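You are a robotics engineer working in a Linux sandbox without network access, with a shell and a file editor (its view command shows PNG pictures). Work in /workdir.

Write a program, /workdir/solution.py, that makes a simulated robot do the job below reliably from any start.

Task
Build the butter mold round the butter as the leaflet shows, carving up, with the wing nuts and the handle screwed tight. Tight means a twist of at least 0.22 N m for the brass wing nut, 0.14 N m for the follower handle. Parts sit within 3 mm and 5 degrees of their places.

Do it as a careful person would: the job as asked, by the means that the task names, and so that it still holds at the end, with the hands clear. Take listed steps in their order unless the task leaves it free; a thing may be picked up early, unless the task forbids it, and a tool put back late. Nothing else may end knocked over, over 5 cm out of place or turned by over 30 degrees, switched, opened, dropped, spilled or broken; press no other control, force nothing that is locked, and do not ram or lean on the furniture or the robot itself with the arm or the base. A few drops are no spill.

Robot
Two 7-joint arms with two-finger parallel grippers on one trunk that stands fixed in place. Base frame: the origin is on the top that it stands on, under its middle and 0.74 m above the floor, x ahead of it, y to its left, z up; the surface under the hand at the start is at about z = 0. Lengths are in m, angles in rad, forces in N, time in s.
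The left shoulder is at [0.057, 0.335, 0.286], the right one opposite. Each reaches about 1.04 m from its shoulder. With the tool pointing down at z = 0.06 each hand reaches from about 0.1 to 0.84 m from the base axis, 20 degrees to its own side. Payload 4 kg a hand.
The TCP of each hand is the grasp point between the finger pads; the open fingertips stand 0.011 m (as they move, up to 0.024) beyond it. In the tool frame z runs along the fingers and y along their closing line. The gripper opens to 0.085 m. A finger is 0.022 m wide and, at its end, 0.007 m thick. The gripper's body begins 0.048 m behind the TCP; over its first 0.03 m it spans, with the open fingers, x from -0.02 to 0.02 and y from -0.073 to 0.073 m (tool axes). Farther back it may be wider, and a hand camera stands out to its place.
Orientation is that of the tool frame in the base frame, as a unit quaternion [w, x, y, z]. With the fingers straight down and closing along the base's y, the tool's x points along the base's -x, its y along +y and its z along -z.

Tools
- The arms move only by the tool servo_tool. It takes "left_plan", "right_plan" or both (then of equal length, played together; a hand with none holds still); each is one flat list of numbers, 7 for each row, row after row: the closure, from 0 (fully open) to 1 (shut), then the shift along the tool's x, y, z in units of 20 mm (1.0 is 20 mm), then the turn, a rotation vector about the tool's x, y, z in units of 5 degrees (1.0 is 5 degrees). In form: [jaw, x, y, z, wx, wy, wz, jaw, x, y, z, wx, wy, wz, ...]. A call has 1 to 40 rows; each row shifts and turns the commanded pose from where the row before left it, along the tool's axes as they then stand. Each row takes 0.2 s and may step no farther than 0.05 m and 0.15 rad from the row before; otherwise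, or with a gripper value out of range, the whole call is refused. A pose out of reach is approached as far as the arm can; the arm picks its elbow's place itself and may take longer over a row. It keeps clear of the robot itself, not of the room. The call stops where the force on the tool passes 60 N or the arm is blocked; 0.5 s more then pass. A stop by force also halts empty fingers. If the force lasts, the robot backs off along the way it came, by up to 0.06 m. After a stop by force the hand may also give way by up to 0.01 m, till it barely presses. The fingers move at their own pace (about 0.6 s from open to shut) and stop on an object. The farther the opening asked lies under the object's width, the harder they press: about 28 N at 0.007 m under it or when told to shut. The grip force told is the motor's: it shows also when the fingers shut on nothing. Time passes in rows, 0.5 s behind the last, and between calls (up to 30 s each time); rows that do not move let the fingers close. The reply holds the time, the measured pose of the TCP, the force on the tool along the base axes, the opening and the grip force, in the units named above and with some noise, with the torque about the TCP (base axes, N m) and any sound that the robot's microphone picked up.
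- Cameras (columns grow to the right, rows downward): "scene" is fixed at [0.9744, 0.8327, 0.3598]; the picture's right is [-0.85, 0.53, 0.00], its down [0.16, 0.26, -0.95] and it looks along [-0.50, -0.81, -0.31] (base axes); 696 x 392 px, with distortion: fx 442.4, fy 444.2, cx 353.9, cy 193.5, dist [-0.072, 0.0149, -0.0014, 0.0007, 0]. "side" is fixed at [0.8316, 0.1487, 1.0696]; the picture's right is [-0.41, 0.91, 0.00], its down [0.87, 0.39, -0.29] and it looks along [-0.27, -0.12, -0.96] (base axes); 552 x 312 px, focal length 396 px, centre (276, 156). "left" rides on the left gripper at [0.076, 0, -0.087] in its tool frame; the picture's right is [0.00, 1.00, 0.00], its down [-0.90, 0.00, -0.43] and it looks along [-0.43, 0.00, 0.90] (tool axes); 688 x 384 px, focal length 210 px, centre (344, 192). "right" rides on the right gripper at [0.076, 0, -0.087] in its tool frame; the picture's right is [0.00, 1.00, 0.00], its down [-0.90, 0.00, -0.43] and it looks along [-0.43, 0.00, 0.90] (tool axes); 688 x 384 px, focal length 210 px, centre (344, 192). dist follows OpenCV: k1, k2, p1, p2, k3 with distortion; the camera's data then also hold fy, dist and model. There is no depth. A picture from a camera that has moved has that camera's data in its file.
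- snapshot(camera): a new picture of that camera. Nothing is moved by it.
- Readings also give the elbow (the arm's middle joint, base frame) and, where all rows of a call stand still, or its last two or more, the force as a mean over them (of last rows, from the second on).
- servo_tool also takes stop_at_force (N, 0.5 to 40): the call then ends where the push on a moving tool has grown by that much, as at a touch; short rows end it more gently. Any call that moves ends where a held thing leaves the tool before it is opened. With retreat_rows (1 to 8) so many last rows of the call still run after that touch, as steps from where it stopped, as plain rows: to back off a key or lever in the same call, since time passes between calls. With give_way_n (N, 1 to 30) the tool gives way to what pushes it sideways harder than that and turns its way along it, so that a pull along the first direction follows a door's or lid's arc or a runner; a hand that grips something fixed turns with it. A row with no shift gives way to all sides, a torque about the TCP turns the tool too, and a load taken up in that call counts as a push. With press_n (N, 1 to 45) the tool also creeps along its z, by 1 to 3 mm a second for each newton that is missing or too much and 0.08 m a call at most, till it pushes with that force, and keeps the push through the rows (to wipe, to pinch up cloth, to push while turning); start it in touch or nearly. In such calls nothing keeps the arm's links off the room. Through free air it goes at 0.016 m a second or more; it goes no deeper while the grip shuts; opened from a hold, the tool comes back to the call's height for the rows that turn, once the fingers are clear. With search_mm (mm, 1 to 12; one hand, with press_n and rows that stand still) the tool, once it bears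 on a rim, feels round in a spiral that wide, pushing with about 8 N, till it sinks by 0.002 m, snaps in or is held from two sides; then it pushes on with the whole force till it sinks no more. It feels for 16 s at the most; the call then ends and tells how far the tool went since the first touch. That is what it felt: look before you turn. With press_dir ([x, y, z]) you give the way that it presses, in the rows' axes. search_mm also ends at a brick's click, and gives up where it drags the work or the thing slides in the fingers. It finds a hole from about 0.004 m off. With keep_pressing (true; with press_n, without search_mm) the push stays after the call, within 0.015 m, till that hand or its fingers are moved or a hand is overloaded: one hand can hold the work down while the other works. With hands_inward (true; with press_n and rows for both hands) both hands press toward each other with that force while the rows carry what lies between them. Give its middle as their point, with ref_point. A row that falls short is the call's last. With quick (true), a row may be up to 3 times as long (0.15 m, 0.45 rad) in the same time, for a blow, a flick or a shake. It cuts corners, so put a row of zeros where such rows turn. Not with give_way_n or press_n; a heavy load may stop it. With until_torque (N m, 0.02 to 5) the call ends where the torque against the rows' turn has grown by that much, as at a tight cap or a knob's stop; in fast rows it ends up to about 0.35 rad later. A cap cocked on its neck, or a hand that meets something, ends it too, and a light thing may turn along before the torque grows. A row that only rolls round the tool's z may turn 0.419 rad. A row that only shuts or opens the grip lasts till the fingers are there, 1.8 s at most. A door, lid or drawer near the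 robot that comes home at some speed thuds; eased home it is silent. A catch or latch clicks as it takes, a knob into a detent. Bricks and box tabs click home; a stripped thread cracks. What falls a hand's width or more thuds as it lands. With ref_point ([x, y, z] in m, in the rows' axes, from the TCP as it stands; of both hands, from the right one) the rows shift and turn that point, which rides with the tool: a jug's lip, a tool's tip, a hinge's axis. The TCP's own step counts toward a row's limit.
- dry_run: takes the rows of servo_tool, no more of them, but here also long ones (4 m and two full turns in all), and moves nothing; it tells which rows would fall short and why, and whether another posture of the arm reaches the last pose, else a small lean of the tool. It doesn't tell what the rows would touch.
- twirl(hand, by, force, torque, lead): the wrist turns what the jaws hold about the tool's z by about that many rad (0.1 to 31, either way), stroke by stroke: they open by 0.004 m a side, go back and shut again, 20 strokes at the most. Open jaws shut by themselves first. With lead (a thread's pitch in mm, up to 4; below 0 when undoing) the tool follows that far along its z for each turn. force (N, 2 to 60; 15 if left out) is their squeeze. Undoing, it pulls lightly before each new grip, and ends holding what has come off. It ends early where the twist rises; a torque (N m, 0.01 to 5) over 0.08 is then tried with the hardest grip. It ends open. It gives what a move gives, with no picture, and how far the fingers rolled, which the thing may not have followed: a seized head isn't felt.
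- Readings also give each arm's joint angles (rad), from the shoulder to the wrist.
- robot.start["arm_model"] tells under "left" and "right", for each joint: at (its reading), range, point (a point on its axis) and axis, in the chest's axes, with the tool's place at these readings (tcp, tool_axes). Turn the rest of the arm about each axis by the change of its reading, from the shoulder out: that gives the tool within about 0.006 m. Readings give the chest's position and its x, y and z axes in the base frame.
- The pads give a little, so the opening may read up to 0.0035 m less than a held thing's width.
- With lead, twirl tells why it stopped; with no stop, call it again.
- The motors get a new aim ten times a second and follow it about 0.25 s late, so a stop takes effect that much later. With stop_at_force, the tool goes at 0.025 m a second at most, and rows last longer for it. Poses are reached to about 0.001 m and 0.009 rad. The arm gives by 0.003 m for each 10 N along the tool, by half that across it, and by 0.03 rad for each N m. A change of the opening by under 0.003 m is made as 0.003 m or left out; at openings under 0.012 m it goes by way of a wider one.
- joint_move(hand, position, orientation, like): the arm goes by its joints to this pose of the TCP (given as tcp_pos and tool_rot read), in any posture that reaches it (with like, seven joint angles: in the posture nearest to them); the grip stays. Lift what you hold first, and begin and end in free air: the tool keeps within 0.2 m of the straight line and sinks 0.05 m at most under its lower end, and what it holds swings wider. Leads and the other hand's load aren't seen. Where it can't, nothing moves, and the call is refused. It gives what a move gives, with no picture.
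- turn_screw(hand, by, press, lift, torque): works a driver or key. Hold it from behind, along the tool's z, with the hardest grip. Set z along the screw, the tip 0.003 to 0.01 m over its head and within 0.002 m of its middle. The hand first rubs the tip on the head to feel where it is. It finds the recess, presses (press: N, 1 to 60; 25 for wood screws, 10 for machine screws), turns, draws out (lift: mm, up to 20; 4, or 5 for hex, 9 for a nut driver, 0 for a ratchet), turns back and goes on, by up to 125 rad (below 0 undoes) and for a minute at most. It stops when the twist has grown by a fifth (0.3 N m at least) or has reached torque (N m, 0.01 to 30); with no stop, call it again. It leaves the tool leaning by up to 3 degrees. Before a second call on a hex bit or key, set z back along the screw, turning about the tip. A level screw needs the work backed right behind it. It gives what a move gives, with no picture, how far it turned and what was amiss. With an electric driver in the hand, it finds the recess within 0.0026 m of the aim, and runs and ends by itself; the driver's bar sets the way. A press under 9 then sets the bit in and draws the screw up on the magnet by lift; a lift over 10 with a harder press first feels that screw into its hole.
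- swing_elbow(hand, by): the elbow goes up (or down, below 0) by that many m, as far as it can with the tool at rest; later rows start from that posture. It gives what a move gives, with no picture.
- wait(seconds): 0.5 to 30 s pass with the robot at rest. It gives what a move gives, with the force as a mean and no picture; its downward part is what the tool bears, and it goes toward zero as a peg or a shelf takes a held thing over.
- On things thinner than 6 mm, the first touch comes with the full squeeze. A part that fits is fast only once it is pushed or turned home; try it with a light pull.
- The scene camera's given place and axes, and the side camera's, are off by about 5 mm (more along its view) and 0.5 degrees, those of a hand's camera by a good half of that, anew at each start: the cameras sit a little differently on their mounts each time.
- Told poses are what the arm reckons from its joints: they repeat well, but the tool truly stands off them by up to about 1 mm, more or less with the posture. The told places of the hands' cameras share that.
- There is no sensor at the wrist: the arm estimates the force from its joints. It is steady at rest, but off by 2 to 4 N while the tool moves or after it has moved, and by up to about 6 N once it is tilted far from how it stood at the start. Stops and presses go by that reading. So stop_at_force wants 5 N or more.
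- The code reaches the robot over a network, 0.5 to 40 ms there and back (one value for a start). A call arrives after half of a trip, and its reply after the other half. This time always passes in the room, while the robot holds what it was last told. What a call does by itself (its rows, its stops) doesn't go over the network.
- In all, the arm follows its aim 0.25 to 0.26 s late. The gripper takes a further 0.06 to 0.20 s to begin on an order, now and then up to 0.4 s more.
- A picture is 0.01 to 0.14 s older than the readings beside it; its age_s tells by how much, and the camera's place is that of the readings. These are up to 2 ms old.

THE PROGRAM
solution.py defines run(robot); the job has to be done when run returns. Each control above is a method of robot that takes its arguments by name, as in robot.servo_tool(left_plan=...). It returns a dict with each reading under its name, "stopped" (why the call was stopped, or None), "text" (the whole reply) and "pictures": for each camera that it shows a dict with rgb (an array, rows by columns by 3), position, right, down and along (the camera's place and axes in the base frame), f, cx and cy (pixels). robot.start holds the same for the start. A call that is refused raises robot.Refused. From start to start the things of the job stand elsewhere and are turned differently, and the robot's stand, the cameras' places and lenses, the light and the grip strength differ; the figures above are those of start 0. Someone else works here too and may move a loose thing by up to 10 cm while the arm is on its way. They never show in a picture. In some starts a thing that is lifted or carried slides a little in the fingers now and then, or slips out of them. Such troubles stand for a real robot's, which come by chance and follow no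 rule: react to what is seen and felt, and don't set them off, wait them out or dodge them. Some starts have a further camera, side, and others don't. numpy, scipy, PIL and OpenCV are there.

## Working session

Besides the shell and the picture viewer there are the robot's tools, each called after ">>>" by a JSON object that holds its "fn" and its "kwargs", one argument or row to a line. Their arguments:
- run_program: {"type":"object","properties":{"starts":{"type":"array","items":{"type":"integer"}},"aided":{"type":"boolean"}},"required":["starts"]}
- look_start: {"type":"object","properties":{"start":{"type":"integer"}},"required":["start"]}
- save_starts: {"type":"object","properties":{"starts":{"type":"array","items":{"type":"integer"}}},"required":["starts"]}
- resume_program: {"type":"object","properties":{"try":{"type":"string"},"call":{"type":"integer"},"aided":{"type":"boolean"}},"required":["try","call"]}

Start 0 reads:
t: 0.0
left_tcp_pos: [0.4741, 0.2667, 0.2958]
left_tool_rot: [0.0, 0.001, 1.0, 0.001]
left_force: [0.0, 0.0, 0.0]
left_torque: [0.0, 0.0, 0.0]
left_grip_width: 0.0853
left_finger_force: 0.0
left_joint angles: [-0.532, 0.459, -1.035, 1.541, 0.4, 1.37, 2.606]
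left_elbow: [0.2119, 0.429, 0.666]
right_tcp_pos: [0.4992, -0.2158, 0.2915]
right_tool_rot: [0.001, 0.001, 1.0, 0.0]
right_force: [-0.1, 0.0, -0.1]
right_torque: [0.0, -0.01, 0.0]
right_grip_width: 0.0853
right_finger_force: 0.1
right_joint angles: [-0.382, 0.576, -1.084, 1.436, 0.508, 1.429, 2.436]
right_elbow: [0.2648, -0.422, 0.642]
chest position: [0.0, 0.0002, 0.2857]
chest axes: [[1.0, -0.0002, 0.0], [0.0002, 1.0, 0.0], [0.0, 0.0, 1.0]]
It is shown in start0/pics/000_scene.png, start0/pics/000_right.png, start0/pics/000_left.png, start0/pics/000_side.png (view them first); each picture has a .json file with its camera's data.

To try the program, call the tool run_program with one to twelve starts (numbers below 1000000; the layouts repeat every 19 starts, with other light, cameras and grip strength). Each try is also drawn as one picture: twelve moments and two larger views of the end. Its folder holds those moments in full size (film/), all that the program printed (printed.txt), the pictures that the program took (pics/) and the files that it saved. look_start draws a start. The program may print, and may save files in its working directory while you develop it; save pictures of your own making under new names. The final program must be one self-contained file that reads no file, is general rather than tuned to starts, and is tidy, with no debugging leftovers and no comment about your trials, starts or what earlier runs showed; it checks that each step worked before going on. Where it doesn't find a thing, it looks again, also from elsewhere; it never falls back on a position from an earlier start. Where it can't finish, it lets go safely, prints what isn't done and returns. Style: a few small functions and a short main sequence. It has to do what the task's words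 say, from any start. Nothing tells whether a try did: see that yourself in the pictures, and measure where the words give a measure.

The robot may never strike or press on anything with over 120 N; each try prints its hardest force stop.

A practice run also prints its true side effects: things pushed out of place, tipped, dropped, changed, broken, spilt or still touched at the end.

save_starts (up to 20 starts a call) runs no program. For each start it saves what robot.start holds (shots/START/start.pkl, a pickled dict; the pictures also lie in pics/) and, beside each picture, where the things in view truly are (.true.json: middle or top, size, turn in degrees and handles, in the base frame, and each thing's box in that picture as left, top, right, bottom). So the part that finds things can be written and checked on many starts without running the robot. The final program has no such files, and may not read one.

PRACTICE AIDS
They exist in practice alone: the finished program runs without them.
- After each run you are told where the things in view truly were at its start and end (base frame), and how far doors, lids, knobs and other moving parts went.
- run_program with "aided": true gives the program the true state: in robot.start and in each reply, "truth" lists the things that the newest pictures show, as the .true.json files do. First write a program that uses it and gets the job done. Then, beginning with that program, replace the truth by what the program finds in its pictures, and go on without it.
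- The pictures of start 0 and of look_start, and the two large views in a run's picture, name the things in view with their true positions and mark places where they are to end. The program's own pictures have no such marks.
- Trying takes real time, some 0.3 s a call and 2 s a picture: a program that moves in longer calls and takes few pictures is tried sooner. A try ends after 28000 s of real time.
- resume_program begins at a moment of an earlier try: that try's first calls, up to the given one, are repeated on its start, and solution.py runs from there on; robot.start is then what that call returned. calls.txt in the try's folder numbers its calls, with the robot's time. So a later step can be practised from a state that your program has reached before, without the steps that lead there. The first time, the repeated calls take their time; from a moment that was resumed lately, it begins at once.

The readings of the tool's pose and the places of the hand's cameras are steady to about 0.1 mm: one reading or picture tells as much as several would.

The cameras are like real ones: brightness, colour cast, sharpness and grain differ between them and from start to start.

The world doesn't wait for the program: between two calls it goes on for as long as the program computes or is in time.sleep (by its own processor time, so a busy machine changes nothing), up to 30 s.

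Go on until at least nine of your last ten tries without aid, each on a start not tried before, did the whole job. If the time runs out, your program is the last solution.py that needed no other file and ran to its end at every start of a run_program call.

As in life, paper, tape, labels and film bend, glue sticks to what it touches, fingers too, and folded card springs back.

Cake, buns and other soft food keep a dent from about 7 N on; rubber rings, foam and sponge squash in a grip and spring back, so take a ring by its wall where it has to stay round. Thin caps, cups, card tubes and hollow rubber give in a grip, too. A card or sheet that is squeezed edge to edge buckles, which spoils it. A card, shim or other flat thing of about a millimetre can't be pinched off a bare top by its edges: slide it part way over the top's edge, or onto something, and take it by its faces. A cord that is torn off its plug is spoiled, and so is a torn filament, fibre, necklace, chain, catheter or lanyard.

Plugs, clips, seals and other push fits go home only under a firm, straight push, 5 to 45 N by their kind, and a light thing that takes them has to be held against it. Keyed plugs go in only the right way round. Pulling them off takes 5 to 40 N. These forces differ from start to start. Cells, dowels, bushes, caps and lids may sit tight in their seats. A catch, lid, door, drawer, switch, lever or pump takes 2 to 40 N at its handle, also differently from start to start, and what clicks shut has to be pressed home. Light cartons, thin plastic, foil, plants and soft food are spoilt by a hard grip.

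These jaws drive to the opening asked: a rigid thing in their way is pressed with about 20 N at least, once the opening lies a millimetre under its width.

```bash
cd /workdir; ls -laR . | head -50; cat start0/pics/*.json; nproc; free -g; python3 --version
```

```text
.:
total 16
drwxr-xr-x  4 agent agent 4096 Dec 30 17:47 .
drwxr-xr-x 22 root  root  4096 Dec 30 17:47 ..
drwxr-xr-x  2 agent agent 4096 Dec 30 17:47 pics
drwxr-xr-x  3 agent agent 4096 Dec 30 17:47 start0

./pics:
total 8
drwxr-xr-x 2 agent agent 4096 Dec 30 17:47 .
drwxr-xr-x 4 agent agent 4096 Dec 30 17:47 ..

./start0:
total 12
drwxr-xr-x 3 agent agent 4096 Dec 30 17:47 .
drwxr-xr-x 4 agent agent 4096 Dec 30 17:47 ..
drwxr-xr-x 2 agent agent 4096 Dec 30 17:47 pics

./start0/pics:
total 1696
drwxr-xr-x 2 agent agent   4096 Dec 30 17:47 .
drwxr-xr-x 3 agent agent   4096 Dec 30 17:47 ..
-rw-r--r-- 1 agent agent    196 Jan  1  1970 000_left.json
-rw-r--r-- 1 agent agent 422096 Jan  1  1970 000_left.png
-rw-r--r-- 1 agent agent    197 Jan  1  1970 000_right.json
-rw-r--r-- 1 agent agent 464036 Jan  1  1970 000_right.png
-rw-r--r-- 1 agent agent    276 Jan  1  1970 000_scene.json
-rw-r--r-- 1 agent agent 471409 Jan  1  1970 000_scene.png
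-rw-r--r-- 1 agent agent    195 Jan  1  1970 000_side.json
-rw-r--r-- 1 agent agent 343835 Jan  1  1970 000_side.png
{"position": [0.3979, 0.2663, 0.3824], "right": [0.0011, 1.0, -0.0002], "down": [0.9025, -0.001, 0.4307], "along": [0.4307, -0.0006, -0.9025], "f": 210.0, "cx": 344.0, "cy": 192.0, "age_s": 0.048}{"position": [0.4228, -0.216, 0.3789], "right": [0.0014, 1.0, -0.0015], "down": [0.9026, -0.0006, 0.4306], "along": [0.4306, -0.0019, -0.9026], "f": 210.0, "cx": 344.0, "cy": 192.0, "age_s": 0.028}{"position": [0.9744, 0.8327, 0.3598], "right": [-0.8488, 0.5287, 0.0], "down": [0.1624, 0.2607, -0.9517], "along": [-0.5032, -0.8077, -0.3072], "f": 442.4, "cx": 353.9, "cy": 193.5, "fy": 444.2, "dist": [-0.072, 0.0149, -0.0014, 0.0007, 0], "model": "radial", "age_s": 0.055}{"position": [0.8316, 0.1487, 1.0696], "right": [-0.408, 0.913, 0.0], "down": [0.8733, 0.3903, -0.2916], "along": [-0.2662, -0.119, -0.9565], "f": 395.6, "cx": 276.0, "cy": 156.0, "age_s": 0.022}2
               total        used        free      shared  buff/cache   available
Mem:               3           0           3           0           0           3
Swap:              0           0           0
Python 3.13.15
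```

View /workdir/start0/pics/000_scene.png

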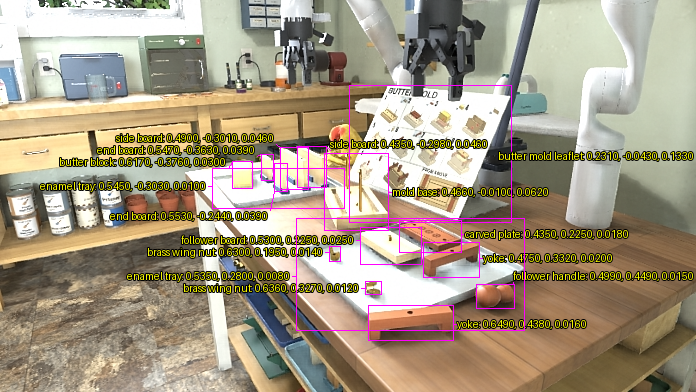

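View /workdir/start0/pics/000_side.png

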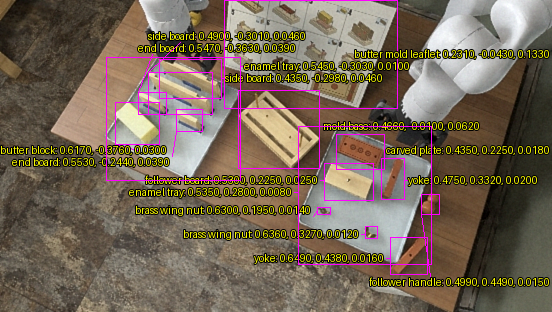

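View /workdir/start0/pics/000_left.png

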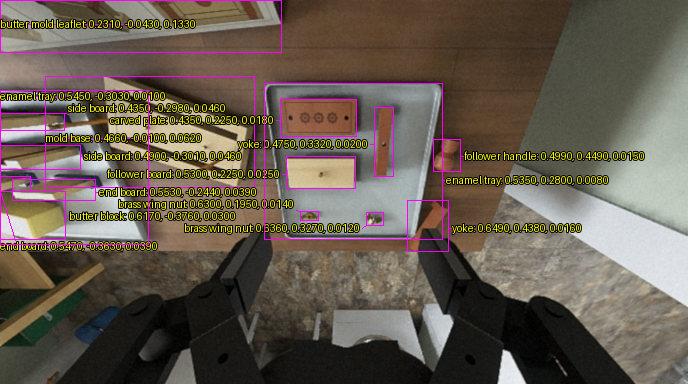

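View /workdir/start0/pics/000_right.png

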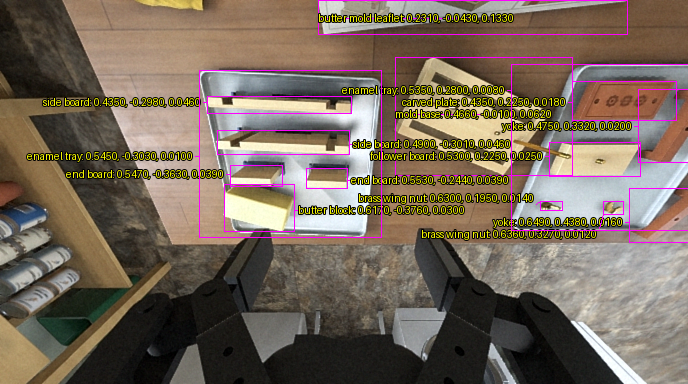

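>>> {"fn": "save_starts", "kwargs": {
  "starts": [0,1,2,3,4,5,6,7,8,9,10,11,12,13,14,15,16,17,18]
}}

```text
shots/0: start.pkl, pics/000_scene.true.json, pics/000_right.true.json, pics/000_left.true.json, pics/000_side.true.json
shots/1: start.pkl, pics/000_scene.true.json, pics/000_right.true.json, pics/000_left.true.json, pics/000_side.true.json
shots/2: start.pkl, pics/000_scene.true.json, pics/000_right.true.json, pics/000_left.true.json, pics/000_side.true.json
shots/3: start.pkl, pics/000_scene.true.json, pics/000_right.true.json, pics/000_left.true.json, pics/000_side.true.json
shots/4: start.pkl, pics/000_scene.true.json, pics/000_right.true.json, pics/000_left.true.json, pics/000_side.true.json
shots/5: start.pkl, pics/000_scene.true.json, pics/000_right.true.json, pics/000_left.true.json, pics/000_side.true.json
shots/6: start.pkl, pics/000_scene.true.json, pics/000_right.true.json, pics/000_left.true.json, pics/000_side.true.json
shots/7: start.pkl, pics/000_scene.true.json, pics/000_right.true.json, pics/000_left.true.json, pics/000_side.true.json
shots/8: start.pkl, pics/000_scene.true.json, pics/000_right.true.json, pics/000_left.true.json, pics/000_side.true.json
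shots/9: start.pkl, pics/000_scene.true.json, pics/000_right.true.json, pics/000_left.true.json, pics/000_side.true.json
shots/10: start.pkl, pics/000_scene.true.json, pics/000_right.true.json, pics/000_left.true.json, pics/000_side.true.json
shots/11: start.pkl, pics/000_scene.true.json, pics/000_right.true.json, pics/000_left.true.json, pics/000_side.true.json
shots/12: start.pkl, pics/000_scene.true.json, pics/000_right.true.json, pics/000_left.true.json, pics/000_side.true.json
shots/13: start.pkl, pics/000_scene.true.json, pics/000_right.true.json, pics/000_left.true.json, pics/000_side.true.json
shots/14: start.pkl, pics/000_scene.true.json, pics/000_right.true.json, pics/000_left.true.json, pics/000_side.true.json
shots/15: start.pkl, pics/000_scene.true.json, pics/000_right.true.json, pics/000_left.true.json, pics/000_side.true.json
shots/16: start.pkl, pics/000_scene.true.json, pics/000_right.true.json, pics/000_left.true.json, pics/000_side.true.json
shots/17: start.pkl, pics/000_scene.true.json, pics/000_right.true.json, pics/000_left.true.json, pics/000_side.true.json
shots/18: start.pkl, pics/000_scene.true.json, pics/000_right.true.json, pics/000_left.true.json, pics/000_side.true.json
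```

```bash
cd /workdir; ls -R shots/0; python3 -c "
import json,pickle
d=json.load(open('shots/0/pics/000_scene.true.json'))
print(type(d))
for t in (d if isinstance(d,list) else d.items()): print(t)
s=pickle.load(open('shots/0/start.pkl','rb'))
for k,v in s.items():
    if k=='pictures':
        for c,p in v.items(): print(c,{a:(b if a!='rgb' else b.shape) for a,b in p.items()})
    else: print(k,v)
"; pip list 2>/dev/null
```

```text
shots/0:
pics
start.pkl

shots/0/pics:
000_left.json
000_left.png
000_left.true.json
000_right.json
000_right.png
000_right.true.json
000_scene.json
000_scene.png
000_scene.true.json
000_side.json
000_side.png
000_side.true.json
<class 'dict'>
('time_s', 0.0)
('things', [{'name': 'mold base', 'centre': [0.466, -0.01, 0.062], 'size': [0.21, 0.112, 0.124], 'yaw': -111.0, 'tilt': 0, 'foot_top_z': [0.0, 0.124], 'box': [324, 153, 388, 230]}, {'name': 'carved plate', 'centre': [0.435, 0.225, 0.018], 'size': [0.119, 0.056, 0.012], 'yaw': 90.0, 'tilt': 0, 'foot_top_z': [0.012, 0.024], 'box': [399, 220, 461, 252]}, {'name': 'butter block', 'centre': [0.617, -0.376, 0.03], 'size': [0.11, 0.052, 0.052], 'yaw': -109.0, 'tilt': 0, 'foot_top_z': [0.004, 0.056], 'box': [232, 161, 252, 188]}, {'name': 'side board', 'centre': [0.435, -0.298, 0.046], 'size': [0.184, 0.012, 0.084], 'yaw': 87.0, 'tilt': 0, 'foot_top_z': [0.004, 0.088], 'box': [297, 146, 326, 187]}, {'name': 'end board', 'centre': [0.547, -0.363, 0.039], 'size': [0.065, 0.012, 0.07], 'yaw': 87.0, 'tilt': 0, 'foot_top_z': [0.004, 0.074], 'box': [261, 154, 273, 180]}, {'name': 'yoke', 'centre': [0.475, 0.332, 0.02], 'size': [0.018, 0.112, 0.032], 'yaw': 90.0, 'tilt': 0, 'foot_top_z': [0.004, 0.036], 'box': [423, 242, 479, 277]}, {'name': 'side board', 'centre': [0.49, -0.301, 0.046], 'size':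 [0.184, 0.012, 0.084], 'yaw': 87.0, 'tilt': 0, 'foot_top_z': [0.004, 0.088], 'box': [280, 147, 308, 189]}, {'name': 'end board', 'centre': [0.553, -0.244, 0.039], 'size': [0.065, 0.012, 0.07], 'yaw': 87.0, 'tilt': 0, 'foot_top_z': [0.004, 0.074], 'box': [274, 163, 287, 191]}, {'name': 'yoke', 'centre': [0.649, 0.438, 0.016], 'size': [0.018, 0.112, 0.032], 'yaw': 68.0, 'tilt': 0, 'foot_top_z': [0.0, 0.032], 'box': [368, 305, 453, 340]}, {'name': 'follower board', 'centre': [0.53, 0.225, 0.025], 'size': [0.119, 0.056, 0.026], 'yaw': 90.0, 'tilt': 0, 'foot_top_z': [0.012, 0.038], 'box': [360, 227, 421, 264]}, {'name': 'brass wing nut', 'centre': [0.63, 0.195, 0.014], 'size': [0.036, 0.016, 0.02], 'yaw': 90.0, 'tilt': 0, 'foot_top_z': [0.004, 0.024], 'box': [329, 246, 340, 261]}, {'name': 'brass wing nut', 'centre': [0.636, 0.327, 0.012], 'size': [0.036, 0.016, 0.02], 'yaw': -114.0, 'tilt': 90, 'foot_top_z': [0.004, 0.02], 'box': [365, 281, 381, 294]}, {'name': 'follower handle', 'centre': [0.499, 0.449, 0.015], 'size': [0.032, 0.032, 0.053], 'yaw': 89.0, 'tilt': 85, 'foot_top_z': [-0.009, 0.039], 'box': [476, 284, 514, 308]}, {'name': 'enamel tray', 'centre': [0.535, 0.28, 0.008], 'size': [0.28, 0.3, 0.016], 'yaw': 90.0, 'tilt': 0, 'foot_top_z': [0.0, 0.016], 'box': [296, 218, 524, 330]}, {'name': 'enamel tray', 'centre': [0.545, -0.303, 0.01], 'size': [0.28, 0.3, 0.02], 'yaw': 87.0, 'tilt': 0, 'foot_top_z': [0.0, 0.02], 'box': [212, 168, 344, 208]}, {'name': 'butter mold leaflet', 'centre': [0.231, -0.043, 0.133], 'size': [0.42, 0.193, 0.265], 'yaw': 95.0, 'tilt': 0, 'foot_top_z': [0.0, 0.265], 'box': [349, 85, 511, 222]}])
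stopped None
text t: 0.0
left_tcp_pos: [0.4741, 0.2667, 0.2958]
left_tool_rot: [0.0, 0.001, 1.0, 0.001]
left_force: [0.0, 0.0, 0.0]
left_torque: [0.0, 0.0, 0.0]
left_grip_width: 0.0853
left_finger_force: 0.0
left_joint angles: [-0.532, 0.459, -1.035, 1.541, 0.4, 1.37, 2.606]
left_elbow: [0.2119, 0.429, 0.666]
right_tcp_pos: [0.4992, -0.2158, 0.2915]
right_tool_rot: [0.001, 0.001, 1.0, 0.0]
right_force: [-0.1, 0.0, -0.1]
right_torque: [0.0, -0.01, 0.0]
right_grip_width: 0.0853
right_finger_force: 0.1
right_joint angles: [-0.382, 0.576, -1.084, 1.436, 0.508, 1.429, 2.436]
right_elbow: [0.2648, -0.422, 0.642]
chest position: [0.0, 0.0002, 0.2857]
chest axes: [[1.0, -0.0002, 0.0], [0.0002, 1.0, 0.0], [0.0, 0.0, 1.0]]
t 0.0
left_tcp_pos [0.4741, 0.2667, 0.2958]
left_tool_rot [0.0, 0.001, 1.0, 0.001]
left_force [0.0, 0.0, 0.0]
left_torque [0.0, 0.0, 0.0]
left_grip_width 0.0853
left_finger_force 0.0
left_joint angles [-0.532, 0.459, -1.035, 1.541, 0.4, 1.37, 2.606]
left_elbow [0.2119, 0.429, 0.666]
right_tcp_pos [0.4992, -0.2158, 0.2915]
right_tool_rot [0.001, 0.001, 1.0, 0.0]
right_force [-0.1, 0.0, -0.1]
right_torque [0.0, -0.01, 0.0]
right_grip_width 0.0853
right_finger_force 0.1
right_joint angles [-0.382, 0.576, -1.084, 1.436, 0.508, 1.429, 2.436]
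right_elbow [0.2648, -0.422, 0.642]
chest position [0.0, 0.0002, 0.2857]
chest axes [[1.0, -0.0002, 0.0], [0.0002, 1.0, 0.0], [0.0, 0.0, 1.0]]
scene {'position': array([0.9744, 0.8327, 0.3598]), 'right': array([-0.8488,  0.5287,  0.    ]), 'down': array([ 0.1624,  0.2607, -0.9517]), 'along': array([-0.5032, -0.8077, -0.3072]), 'f': 442.4, 'cx': 353.9, 'cy': 193.5, 'fy': 444.2, 'dist': array([-0.072 ,  0.0149, -0.0014,  0.0007,  0.    ]), 'model': 'radial', 'age_s': 0.055, 'rgb': (392, 696, 3)}
right {'position': array([ 0.4228, -0.216 ,  0.3789]), 'right': array([ 0.0014,  1.    , -0.0015]), 'down': array([ 9.026e-01, -6.000e-04,  4.306e-01]), 'along': array([ 0.4306, -0.0019, -0.9026]), 'f': 210.0, 'cx': 344.0, 'cy': 192.0, 'age_s': 0.028, 'rgb': (384, 688, 3)}
left {'position': array([0.3979, 0.2663, 0.3824]), 'right': array([ 1.1e-03,  1.0e+00, -2.0e-04]), 'down': array([ 0.9025, -0.001 ,  0.4307]), 'along': array([ 4.307e-01, -6.000e-04, -9.025e-01]), 'f': 210.0, 'cx': 344.0, 'cy': 192.0, 'age_s': 0.048, 'rgb': (384, 688, 3)}
side {'position': array([0.8316, 0.1487, 1.0696]), 'right': array([-0.408,  0.913,  0.   ]), 'down': array([ 0.8733,  0.3903, -0.2916]), 'along': array([-0.2662, -0.119 , -0.9565]), 'f': 395.6, 'cx': 276.0, 'cy': 156.0, 'age_s': 0.022, 'rgb': (312, 552, 3)}
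arm_model {'left': {'at': [-0.53302, 0.45815, -1.03481, 1.54147, 0.40038, 1.37026, 2.60595], 'range': [[-3.05433, 3.05433], [-2.19911, 2.19911], [-3.05433, 3.05433], [0.03491, 2.53073], [-3.05433, 3.05433], [-2.04204, 2.04204], [-3.05433, 3.05433]], 'point': [[0.06, 0.33, -0.1283], [0.0573, 0.3346, 0.0], [0.1342, 0.3874, 0.1887], [0.2118, 0.4294, 0.3798], [0.3847, 0.3197, 0.3407], [0.4738, 0.2664, 0.3195], [0.4739, 0.2665, 0.1521]], 'axis': [[0.0, 0.0, -1.0], [-0.5081, 0.8613, 0.0], [0.381, 0.2248, 0.8968], [0.4047, 0.8316, -0.3803], [0.8421, -0.501, -0.1994], [0.5116, 0.8592, 0.0017], [0.0007, 0.0015, -1.0]], 'slides': [False, False, False, False, False, False, False], 'tcp': [0.474, 0.2668, 0.01], 'tool_axes': [[-1.0, 0.0014, -0.0007], [0.0014, 1.0, 0.0015], [0.0007, 0.0015, -1.0]]}, 'right': {'at': [-0.38293, 0.57544, -1.08472, 1.43623, 0.50789, 1.43012, 2.437], 'range': [[-3.05433, 3.05433], [-2.19911, 2.19911], [-3.05433, 3.05433], [0.03491, 2.53073], [-3.05433, 3.05433], [-2.04204, 2.04204], [-3.05433, 3.05433]], 'point': [[0.06, -0.33, -0.1283], [0.058, -0.335, 0.0], [0.1618, -0.3837, 0.1765], [0.2647, -0.4219, 0.3561], [0.4189, -0.2839, 0.3301], [0.4988, -0.216, 0.3153], [0.4989, -0.2158, 0.1479]], 'axis': [[0.0, 0.0, 1.0], [0.3736, 0.9276, 0.0], [-0.5048, 0.2033, -0.8389], [-0.5135, 0.7105, 0.4812], [-0.7554, -0.6403, 0.1394], [-0.6467, 0.7628, -0.0005], [-0.001, -0.0002, 1.0]], 'slides': [False, False, False, False, False, False, False], 'tcp': [0.499, -0.2158, 0.0058], 'tool_axes': [[-1.0, 0.0014, -0.001], [0.0014, 1.0, 0.0002], [0.001, 0.0002, -1.0]]}}
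```

```bash
cd /workdir; cat > truth.py <<'E'
import json,glob
def truth(s):
    out=[]
    for c in ['side','scene','left','right']:
        try: d=json.load(open(f'shots/{s}/pics/000_{c}.true.json'))
        except: continue
        for t in d['things']:
            if not any(o['name']==t['name'] and o['centre']==t['centre'] for o in out): out.append(t)
    return sorted(out,key=lambda t:t['name'])
E
python3 -c "
from truth import *
for s in range(19):
    print('---',s)
    print('; '.join('%s %s y%d t%d'%(t['name'].replace('butter mold ','').replace('brass wing ','').replace('enamel ',''),' '.join('%d'%(c*1000) for c in t['centre']),t['yaw'],t['tilt']) for t in truth(s)))
import collections
sz=collections.defaultdict(set)
for s in range(19):
    for t in truth(s): sz[t['name']].add(tuple(t['size']))
for k,v in sz.items(): print(k,sorted(v))
"; python3 -c "import numpy,scipy,cv2,PIL;print(numpy.__version__,scipy.__version__,cv2.__version__,PIL.__version__)"; which gcc g++ cc clang; python3 -c "import torch" ; python3 -c "import matplotlib"; python3 -c "import sklearn"
```

```text
--- 0
nut 630 195 14 y90 t0; nut 636 327 12 y-114 t90; butter block 617 -376 30 y-109 t0; leaflet 231 -43 133 y95 t0; carved plate 435 225 18 y90 t0; tray 535 280 8 y90 t0; tray 545 -303 10 y87 t0; end board 547 -363 39 y87 t0; end board 553 -244 39 y87 t0; follower board 530 225 25 y90 t0; follower handle 499 449 15 y89 t85; mold base 466 -10 62 y-111 t0; side board 435 -298 46 y87 t0; side board 490 -301 46 y87 t0; yoke 475 332 20 y90 t0; yoke 649 438 16 y68 t0
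--- 1
nut 580 145 14 y90 t0; nut 548 235 12 y144 t90; butter block 568 -346 30 y90 t0; leaflet 194 -41 133 y91 t0; carved plate 385 175 18 y90 t0; tray 485 230 8 y90 t0; tray 478 -347 10 y90 t0; end board 483 -407 39 y90 t0; end board 483 -287 39 y90 t0; follower board 480 175 25 y90 t0; follower handle 604 394 15 y19 t85; mold base 490 -17 62 y179 t0; side board 368 -348 46 y90 t0; side board 423 -347 46 y90 t0; yoke 425 282 20 y90 t0; yoke 442 367 18 y-161 t2
--- 2
nut 580 145 14 y90 t0; nut 542 261 12 y77 t90; butter block 586 -360 30 y86 t0; leaflet 193 -62 133 y89 t0; carved plate 385 175 18 y90 t0; tray 496 -354 10 y86 t0; tray 485 230 8 y90 t0; end board 497 -414 39 y86 t0; end board 505 -294 39 y86 t0; follower board 480 175 25 y90 t0; follower handle 400 446 15 y-36 t83; mold base 428 -68 62 y25 t0; side board 386 -346 46 y86 t0; side board 441 -350 46 y86 t0; yoke 407 322 20 y-65 t0; yoke 534 391 18 y41 t2
--- 3
nut 630 195 14 y90 t0; nut 629 346 12 y-17 t90; butter block 636 -334 30 y-167 t0; leaflet 232 -45 133 y94 t0; carved plate 435 225 18 y90 t0; tray 546 -293 10 y96 t0; tray 535 280 8 y90 t0; end board 557 -353 39 y96 t0; end board 545 -233 39 y96 t0; follower board 530 225 25 y90 t0; follower handle 533 454 15 y111 t83; mold base 479 4 62 y155 t0; side board 437 -304 46 y96 t0; side board 491 -299 46 y96 t0; yoke 475 332 20 y90 t0; yoke 445 449 18 y-174 t2
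--- 4
nut 580 145 14 y90 t0; nut 548 259 11 y-23 t90; butter block 541 -404 30 y-95 t0; leaflet 181 -41 133 y89 t0; carved plate 385 175 18 y90 t0; tray 478 -353 10 y94 t0; tray 485 230 8 y90 t0; end board 487 -412 39 y94 t0; end board 479 -293 39 y94 t0; follower board 480 175 25 y90 t0; follower handle 512 338 19 y-47 t85; mold base 429 -49 62 y-28 t0; side board 368 -359 46 y94 t0; side board 423 -356 46 y94 t0; yoke 407 270 20 y-106 t0; yoke 424 365 18 y-15 t2
--- 5
nut 630 145 14 y90 t0; nut 630 215 14 y90 t0; butter block 625 -350 30 y90 t0; leaflet 246 -47 133 y86 t0; carved plate 435 175 18 y90 t0; tray 535 -350 10 y90 t0; tray 535 230 8 y90 t0; end board 540 -410 39 y90 t0; end board 540 -290 39 y90 t0; follower board 530 175 25 y90 t0; follower handle 599 271 19 y100 t85; mold base 467 -61 62 y79 t0; side board 425 -350 46 y90 t0; side board 480 -350 46 y90 t0; yoke 480 343 18 y-152 t2; yoke 573 391 18 y-165 t2
--- 6
nut 646 191 14 y92 t0; nut 597 247 12 y78 t90; butter block 638 -260 30 y-76 t0; leaflet 230 6 133 y99 t0; carved plate 450 215 18 y92 t0; tray 543 -297 10 y89 t0; tray 548 273 8 y92 t0; end board 547 -357 39 y89 t0; end board 548 -237 39 y89 t0; follower board 545 218 25 y92 t0; follower handle 639 389 19 y165 t85; mold base 491 -12 62 y44 t0; side board 433 -296 46 y89 t0; side board 488 -296 46 y89 t0; yoke 486 323 20 y92 t0; yoke 478 448 16 y99 t0
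--- 7
nut 654 156 14 y94 t0; nut 644 249 12 y142 t90; butter block 593 -412 30 y-91 t0; leaflet 250 -86 133 y96 t0; carved plate 458 172 18 y94 t0; tray 554 234 8 y94 t0; tray 535 -350 10 y90 t0; end board 540 -410 39 y90 t0; end board 540 -290 39 y90 t0; follower board 552 179 25 y94 t0; follower handle 638 201 19 y-82 t85; mold base 484 -59 62 y-99 t0; side board 425 -350 46 y90 t0; side board 480 -350 46 y90 t0; yoke 490 282 20 y94 t0; yoke 563 377 18 y113 t2
--- 8
nut 630 195 14 y90 t0; nut 631 418 15 y-45 t0; butter block 643 -306 30 y87 t0; leaflet 245 -40 133 y88 t0; carved plate 435 225 18 y90 t0; tray 535 280 8 y90 t0; tray 554 -301 10 y87 t0; end board 555 -361 39 y87 t0; end board 562 -241 39 y87 t0; follower board 530 225 25 y90 t0; follower handle 594 330 19 y48 t85; mold base 510 0 62 y27 t0; side board 444 -294 46 y87 t0; side board 499 -297 46 y87 t0; yoke 475 332 20 y90 t0; yoke 516 449 16 y-77 t0
--- 9
nut 630 195 14 y90 t0; nut 564 435 8 y164 t90; butter block 655 -262 30 y105 t0; leaflet 230 -49 133 y90 t0; carved plate 435 225 18 y90 t0; tray 535 280 8 y90 t0; tray 564 -289 10 y88 t0; end board 567 -350 39 y88 t0; end board 570 -230 39 y88 t0; follower board 530 225 25 y90 t0; follower handle 594 281 19 y-61 t85; mold base 498 -28 62 y-7 t0; side board 454 -286 46 y88 t0; side board 509 -288 46 y88 t0; yoke 632 438 18 y25 t2; yoke 481 365 20 y-97 t0
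--- 10
nut 587 144 14 y90 t0; nut 441 280 12 y153 t90; butter block 580 -377 30 y-93 t0; leaflet 182 -65 133 y90 t0; carved plate 392 174 18 y90 t0; tray 492 229 8 y90 t0; tray 489 -346 10 y89 t0; end board 493 -406 39 y89 t0; end board 495 -286 39 y89 t0; follower board 487 174 25 y90 t0; follower handle 404 394 15 y170 t85; mold base 431 -39 62 y-152 t0; side board 379 -344 46 y89 t0; side board 434 -345 46 y89 t0; yoke 545 243 20 y-3 t0; yoke 513 381 18 y-179 t2
--- 11
nut 630 95 14 y90 t0; nut 511 347 8 y88 t90; butter block 635 -366 30 y99 t0; leaflet 241 -106 133 y93 t0; carved plate 435 125 18 y90 t0; tray 546 -380 10 y99 t0; tray 535 180 8 y90 t0; end board 560 -438 39 y99 t0; end board 542 -320 39 y99 t0; follower board 530 125 25 y90 t0; follower handle 602 185 19 y68 t85; mold base 542 -81 62 y-26 t0; side board 437 -397 46 y99 t0; side board 491 -388 46 y99 t0; yoke 475 232 20 y90 t0; yoke 595 293 20 y79 t0
--- 12
nut 630 195 14 y90 t0; nut 506 393 12 y-172 t90; butter block 647 -285 30 y93 t0; leaflet 229 -2 133 y86 t0; carved plate 435 225 18 y90 t0; tray 557 -289 10 y93 t0; tray 535 280 8 y90 t0; end board 565 -349 39 y93 t0; end board 559 -229 39 y93 t0; follower board 530 225 25 y90 t0; follower handle 624 260 19 y0 t85; mold base 557 -11 62 y30 t0; side board 447 -295 46 y93 t0; side board 502 -292 46 y93 t0; yoke 475 332 20 y90 t0; yoke 565 442 18 y-165 t2
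--- 13
nut 630 195 14 y90 t0; nut 597 276 12 y-31 t90; butter block 638 -304 30 y84 t0; leaflet 237 -41 133 y88 t0; carved plate 435 225 18 y90 t0; tray 535 280 8 y90 t0; tray 542 -300 10 y94 t0; end board 551 -359 39 y94 t0; end board 543 -239 39 y94 t0; follower board 530 225 25 y90 t0; follower handle 626 456 15 y100 t85; mold base 458 -10 62 y114 t0; side board 432 -307 46 y94 t0; side board 487 -303 46 y94 t0; yoke 475 332 20 y90 t0; yoke 475 382 20 y90 t0
--- 14
nut 630 245 14 y90 t0; nut 577 382 12 y-125 t90; butter block 632 -259 30 y-100 t0; leaflet 236 -16 133 y91 t0; carved plate 435 275 18 y90 t0; tray 535 330 8 y90 t0; tray 521 -246 10 y93 t0; end board 529 -306 39 y93 t0; end board 523 -186 39 y93 t0; follower board 530 275 25 y90 t0; follower handle 523 410 19 y-68 t85; mold base 459 44 62 y-120 t0; side board 411 -252 46 y93 t0; side board 466 -249 46 y93 t0; yoke 613 500 16 y85 t0; yoke 422 432 18 y70 t2
--- 15
nut 580 245 14 y90 t0; nut 582 356 12 y69 t90; butter block 575 -310 30 y110 t0; leaflet 186 -18 133 y85 t0; carved plate 385 275 18 y90 t0; tray 485 -250 10 y90 t0; tray 485 330 8 y90 t0; end board 490 -310 39 y90 t0; end board 490 -190 39 y90 t0; follower board 480 275 25 y90 t0; follower handle 514 505 15 y79 t83; mold base 468 31 62 y57 t0; side board 375 -250 46 y90 t0; side board 430 -250 46 y90 t0; yoke 425 382 20 y90 t0; yoke 425 432 20 y90 t0
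--- 16
nut 630 195 14 y90 t0; nut 606 286 12 y-115 t90; butter block 608 -250 30 y-64 t0; leaflet 229 -34 133 y83 t0; carved plate 435 225 18 y90 t0; tray 535 280 8 y90 t0; tray 535 -300 10 y90 t0; end board 540 -360 39 y90 t0; end board 540 -240 39 y90 t0; follower board 530 225 25 y90 t0; follower handle 645 351 19 y0 t85; mold base 547 3 62 y-177 t0; side board 425 -300 46 y90 t0; side board 480 -300 46 y90 t0; yoke 475 332 20 y90 t0; yoke 643 431 18 y124 t2
--- 17
nut 630 145 14 y90 t0; nut 632 399 8 y-44 t90; butter block 636 -368 30 y90 t0; leaflet 248 -61 133 y89 t0; carved plate 435 175 18 y90 t0; tray 535 230 8 y90 t0; tray 557 -335 10 y91 t0; end board 563 -395 39 y91 t0; end board 560 -275 39 y91 t0; follower board 530 175 25 y90 t0; follower handle 648 296 19 y-147 t85; mold base 486 -75 62 y26 t0; side board 447 -338 46 y91 t0; side board 502 -337 46 y91 t0; yoke 475 282 20 y90 t0; yoke 489 384 18 y-147 t2
--- 18
nut 580 195 14 y90 t0; nut 375 399 12 y-23 t90; butter block 575 -359 30 y-76 t0; leaflet 185 -24 133 y91 t0; carved plate 385 225 18 y90 t0; tray 485 280 8 y90 t0; tray 471 -293 10 y93 t0; end board 479 -352 39 y93 t0; end board 473 -233 39 y93 t0; follower board 480 225 25 y90 t0; follower handle 438 393 19 y-6 t85; mold base 426 45 62 y170 t0; side board 361 -299 46 y93 t0; side board 416 -296 46 y93 t0; yoke 540 439 18 y0 t2; yoke 595 449 18 y167 t2
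brass wing nut [(0.036, 0.016, 0.02)]
butter block [(0.11, 0.052, 0.052)]
butter mold leaflet [(0.42, 0.193, 0.265)]
carved plate [(0.119, 0.056, 0.012)]
enamel tray [(0.28, 0.3, 0.016), (0.28, 0.3, 0.02)]
end board [(0.065, 0.012, 0.07)]
follower board [(0.119, 0.056, 0.026)]
follower handle [(0.032, 0.032, 0.053)]
mold base [(0.21, 0.112, 0.124)]
side board [(0.184, 0.012, 0.084)]
yoke [(0.018, 0.112, 0.032)]
2.3.5 1.16.1 4.12.0 12.3.0which: no gcc in (/usr/local/sbin:/usr/local/bin:/usr/sbin:/usr/bin:/sbin:/bin)
which: no g++ in (/usr/local/sbin:/usr/local/bin:/usr/sbin:/usr/bin:/sbin:/bin)
which: no cc in (/usr/local/sbin:/usr/local/bin:/usr/sbin:/usr/bin:/sbin:/bin)
which: no clang in (/usr/local/sbin:/usr/local/bin:/usr/sbin:/usr/bin:/sbin:/bin)
Traceback (most recent call last):
  File "<string>", line 1, in <module>
    import torch
ModuleNotFoundError: No module named 'torch'
Traceback (most recent call last):
  File "<string>", line 1, in <module>
    import matplotlib
ModuleNotFoundError: No module named 'matplotlib'
Traceback (most recent call last):
  File "<string>", line 1, in <module>
    import sklearn
ModuleNotFoundError: No module named 'sklearn'
```

```bash
cd /workdir; mkdir -p v; python3 -c "
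import cv2,numpy as np
a=cv2.imread('shots/0/pics/000_scene.png')
c=a[70:350,190:540]
cv2.imwrite('v/a.png',cv2.resize(c,None,fx=4,fy=4,interpolation=cv2.INTER_CUBIC))
"
```

```text
(no output)
```

View /workdir/v/a.png

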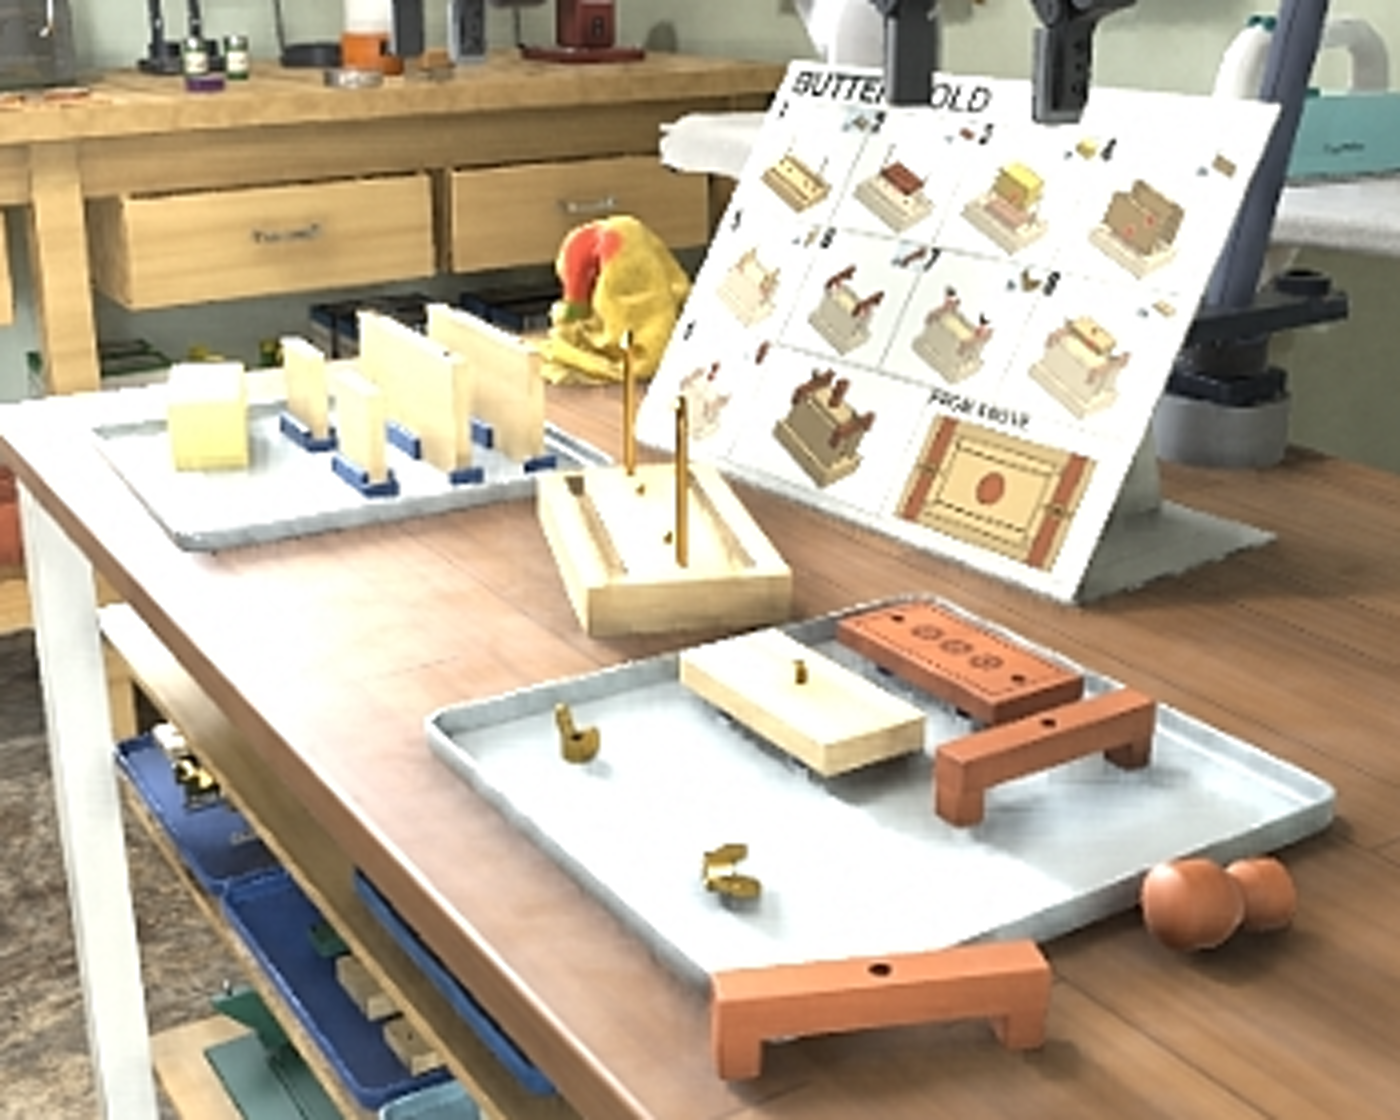

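```bash
cd /workdir; cat > solution.py <<'E'
import numpy as np, cv2
from scipy.spatial.transform import Rotation as Rot
def quat(R):
    x,y,z,w=Rot.from_matrix(R).as_quat(); return [w,x,y,z]
def Rz(a): return Rot.from_rotvec([0,0,a]).as_matrix()
def Ry(a): return Rot.from_rotvec([0,a,0]).as_matrix()
DOWN=np.diag([-1.,1,-1])
CAM=np.array([.076,0,-.087]); AL=np.array([-.43,0,.9028])
def look(robot,hand,target,dist,yaw,tilt):
    R=Rz(np.radians(yaw))@Ry(np.radians(-tilt))@DOWN
    p=np.array(target)-R@AL*dist-R@CAM
    try:
        r=robot.joint_move(hand=hand,position=p.tolist(),orientation=quat(R))
        print(r['text'])
    except robot.Refused as e:
        print('refused',e); return
    s=robot.snapshot(camera=hand)
    print(s.keys())
def run(robot):
    look(robot,'right',[.26,-.043,.13],.27,180,35)
    look(robot,'right',[.24,-.14,.18],.19,180,35)
    look(robot,'right',[.24,.06,.18],.19,180,35)
    look(robot,'right',[.29,.06,.08],.19,180,20)
    look(robot,'right',[.29,-.14,.08],.19,180,20)
E
```

```text
(no output)
```

>>> {"fn": "run_program", "kwargs": {
  "starts": [0]
}}

```text
start 0: the program ran to its end; ended at 17 s after 10 calls; force stops 0; side effects: none; picture: runs/002_start0/film.png
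truly, at the start (base frame, m): mold base middle [0.466, -0.01, 0.062], turned -111.0 degrees; carved plate middle [0.435, 0.225, 0.018], turned 90.0 degrees; butter block middle [0.617, -0.376, 0.03], turned -109.0 degrees; side board middle [0.435, -0.298, 0.046], turned 87.0 degrees; end board middle [0.547, -0.363, 0.039], turned 87.0 degrees; yoke middle [0.475, 0.332, 0.02], turned 90.0 degrees; side board middle [0.49, -0.301, 0.046], turned 87.0 degrees; end board middle [0.553, -0.244, 0.039], turned 87.0 degrees; yoke middle [0.649, 0.438, 0.016], turned 68.0 degrees; follower board middle [0.53, 0.225, 0.025], turned 90.0 degrees; brass wing nut middle [0.63, 0.195, 0.014], turned 90.0 degrees; brass wing nut middle [0.636, 0.327, 0.012], turned -114.0 degrees; follower handle middle [0.499, 0.449, 0.015], turned 89.0 degrees; enamel tray middle [0.535, 0.28, 0.008], turned 90.0 degrees; enamel tray middle [0.545, -0.303, 0.01], turned 87.0 degrees; butter mold leaflet middle [0.231, -0.043, 0.133], turned 95.0 degrees
truly, at the end (base frame, m): mold base middle [0.466, -0.01, 0.062], turned -111.0 degrees; carved plate middle [0.435, 0.225, 0.018], turned 90.0 degrees; butter block middle [0.617, -0.376, 0.03], turned -109.0 degrees; side board middle [0.435, -0.298, 0.046], turned 87.0 degrees; end board middle [0.547, -0.363, 0.039], turned 87.0 degrees; yoke middle [0.475, 0.332, 0.02], turned 90.0 degrees; side board middle [0.49, -0.301, 0.046], turned 87.0 degrees; end board middle [0.553, -0.244, 0.039], turned 87.0 degrees; yoke middle [0.649, 0.438, 0.016], turned 68.0 degrees; follower board middle [0.53, 0.225, 0.025], turned 90.0 degrees; brass wing nut middle [0.63, 0.195, 0.014], turned 90.0 degrees; brass wing nut middle [0.636, 0.327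, 0.012], turned -114.0 degrees; follower handle middle [0.499, 0.449, 0.015], turned 89.0 degrees; butter mold leaflet middle [0.231, -0.043, 0.133], turned 95.0 degrees; enamel tray middle [0.535, 0.28, 0.008], turned 90.0 degrees; enamel tray middle [0.545, -0.303, 0.01], turned 87.0 degrees
.412]
right_elbow: [0.2361, -0.272, 0.6639]
chest position: [0.0, 0.0002, 0.2857]
chest axes: [[1.0, 0.0, 0.0], [0.0, 1.0, 0.0], [0.0, 0.0, 1.0]]
dict_keys(['stopped', 'text', 'taken', 'pictures'])
t: 13.5
left_tcp_pos: [0.4741, 0.2667, 0.2958]
left_tool_rot: [0.0, 0.001, 1.0, 0.001]
left_force: [0.0, 0.1, 0.0]
left_torque: [-0.01, 0.0, 0.01]
left_grip_width: 0.0853
left_finger_force: 0.1
left_joint angles: [-0.532, 0.459, -1.035, 1.541, 0.4, 1.37, 2.606]
left_elbow: [0.2119, 0.429, 0.666]
right_tcp_pos: [0.293, 0.0601, 0.2453]
right_tool_rot: [0.001, 0.954, 0.002, -0.299]
right_force: [2.2, -1.1, -0.7]
right_torque: [-0.09, 0.35, -0.15]
right_grip_width: 0.0853
right_finger_force: 0.0
right_joint angles: [0.581, 0.731, -0.351, 1.213, -0.229, 1.628, -0.859]
right_elbow: [0.296, -0.1811, 0.6011]
chest position: [0.0, 0.0002, 0.2857]
chest axes: [[1.0, 0.0001, 0.0], [-0.0001, 1.0, 0.0], [0.0, 0.0, 1.0]]
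dict_keys(['stopped', 'text', 'taken', 'pictures'])
t: 15.3
left_tcp_pos: [0.4741, 0.2667, 0.2957]
left_tool_rot: [0.0, 0.001, 1.0, 0.001]
left_force: [0.0, 0.0, 0.1]
left_torque: [-0.01, 0.0, 0.0]
left_grip_width: 0.0853
left_finger_force: 0.0
left_joint angles: [-0.532, 0.459, -1.035, 1.541, 0.4, 1.37, 2.606]
left_elbow: [0.2119, 0.429, 0.666]
right_tcp_pos: [0.3249, 0.0598, 0.1574]
right_tool_rot: [-0.001, 0.985, -0.001, -0.173]
right_force: [0.8, 0.6, 0.0]
right_torque: [-0.18, 0.16, 0.01]
right_grip_width: 0.0853
right_finger_force: 0.1
right_joint angles: [0.723, 0.698, -0.147, 1.419, -0.173, 1.265, -0.777]
right_elbow: [0.266, -0.156, 0.6089]
chest position: [0.0, 0.0002, 0.2857]
chest axes: [[1.0, 0.0, 0.0], [0.0, 1.0, 0.0], [0.0, 0.0, 1.0]]
dict_keys(['stopped', 'text', 'taken', 'pictures'])
t: 17.2
left_tcp_pos: [0.4741, 0.2665, 0.2958]
left_tool_rot: [0.0, 0.001, 1.0, 0.001]
left_force: [-0.1, 0.0, -0.1]
left_torque: [0.0, -0.01, 0.0]
left_grip_width: 0.0853
left_finger_force: 0.0
left_joint angles: [-0.532, 0.459, -1.035, 1.541, 0.4, 1.37, 2.606]
left_elbow: [0.2119, 0.429, 0.666]
right_tcp_pos: [0.3247, -0.1405, 0.1574]
right_tool_rot: [-0.001, 0.985, -0.002, -0.175]
right_force: [0.0, 2.4, -0.3]
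right_torque: [-0.34, 0.04, 0.11]
right_grip_width: 0.0853
right_finger_force: 0.1
right_joint angles: [0.389, 0.466, -0.108, 1.859, -0.129, 1.133, -0.424]
right_elbow: [0.2359, -0.2641, 0.6619]
chest position: [0.0, 0.0002, 0.2857]
chest axes: [[1.0, -0.0001, 0.0], [0.0001, 1.0, 0.0], [0.0, 0.0, 1.0]]
dict_keys(['stopped', 'text', 'taken', 'pictures'])
```

```bash
cd /workdir; ls -R runs/002_start0; cat runs/002_start0/calls.txt; python3 -c "
import cv2,numpy as np,glob
f=sorted(glob.glob('runs/002_start0/pics/*right.png'));print(f)
a=cv2.imread(f[1])
cv2.imwrite('v/a.png',cv2.resize(a[60:300,130:560],None,fx=3.5,fy=3.5,interpolation=cv2.INTER_CUBIC))
"
```

```text
runs/002_start0:
calls.txt
film
film.png
pics
printed.txt
solution.py

runs/002_start0/film:
00_0s.png
01_0s.png
02_9s.png
03_9s.png
04_9s.png
05_9s.png
06_15s.png
07_15s.png
08_15s.png
09_15s.png
10_17s.png
11_17s.png

runs/002_start0/pics:
000_left.json
000_left.png
000_right.json
000_right.png
000_scene.json
000_scene.png
000_side.json
000_side.png
003_right.json
003_right.png
005_right.json
005_right.png
007_right.json
007_right.png
010_right.json
010_right.png
012_right.json
012_right.png
1 9.4 s joint_move
2 9.5 s snapshot
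3 11.4 s joint_move
4 11.4 s snapshot
5 13.5 s joint_move
6 13.5 s snapshot
7 15.3 s joint_move
8 15.3 s snapshot
9 17.2 s joint_move
10 17.2 s snapshot
['runs/002_start0/pics/000_right.png', 'runs/002_start0/pics/003_right.png', 'runs/002_start0/pics/005_right.png', 'runs/002_start0/pics/007_right.png', 'runs/002_start0/pics/010_right.png', 'runs/002_start0/pics/012_right.png']
```

View /workdir/v/a.png

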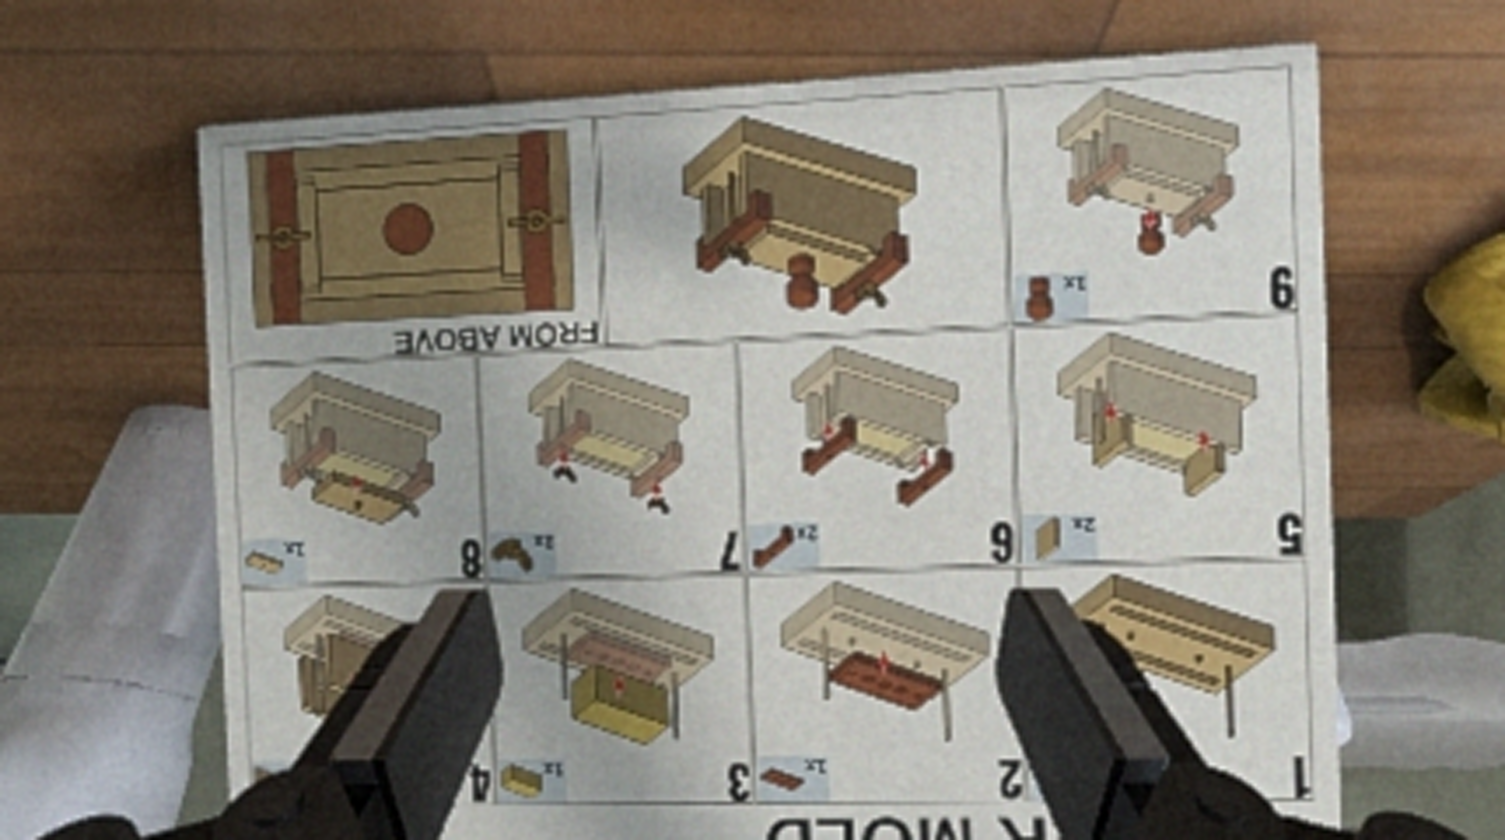

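```bash
cd /workdir; python3 -c "
import cv2,numpy as np,glob
f=sorted(glob.glob('runs/002_start0/pics/*right.png'))
im=[cv2.imread(x)[::-1,::-1][130:384,150:540] for x in f[2:]]
a=np.vstack([np.hstack(im[:2]),np.hstack([im[3],im[2]])])
cv2.imwrite('v/a.png',cv2.resize(a,None,fx=2.4,fy=2.4,interpolation=cv2.INTER_CUBIC))
"
```

```text
(no output)
```

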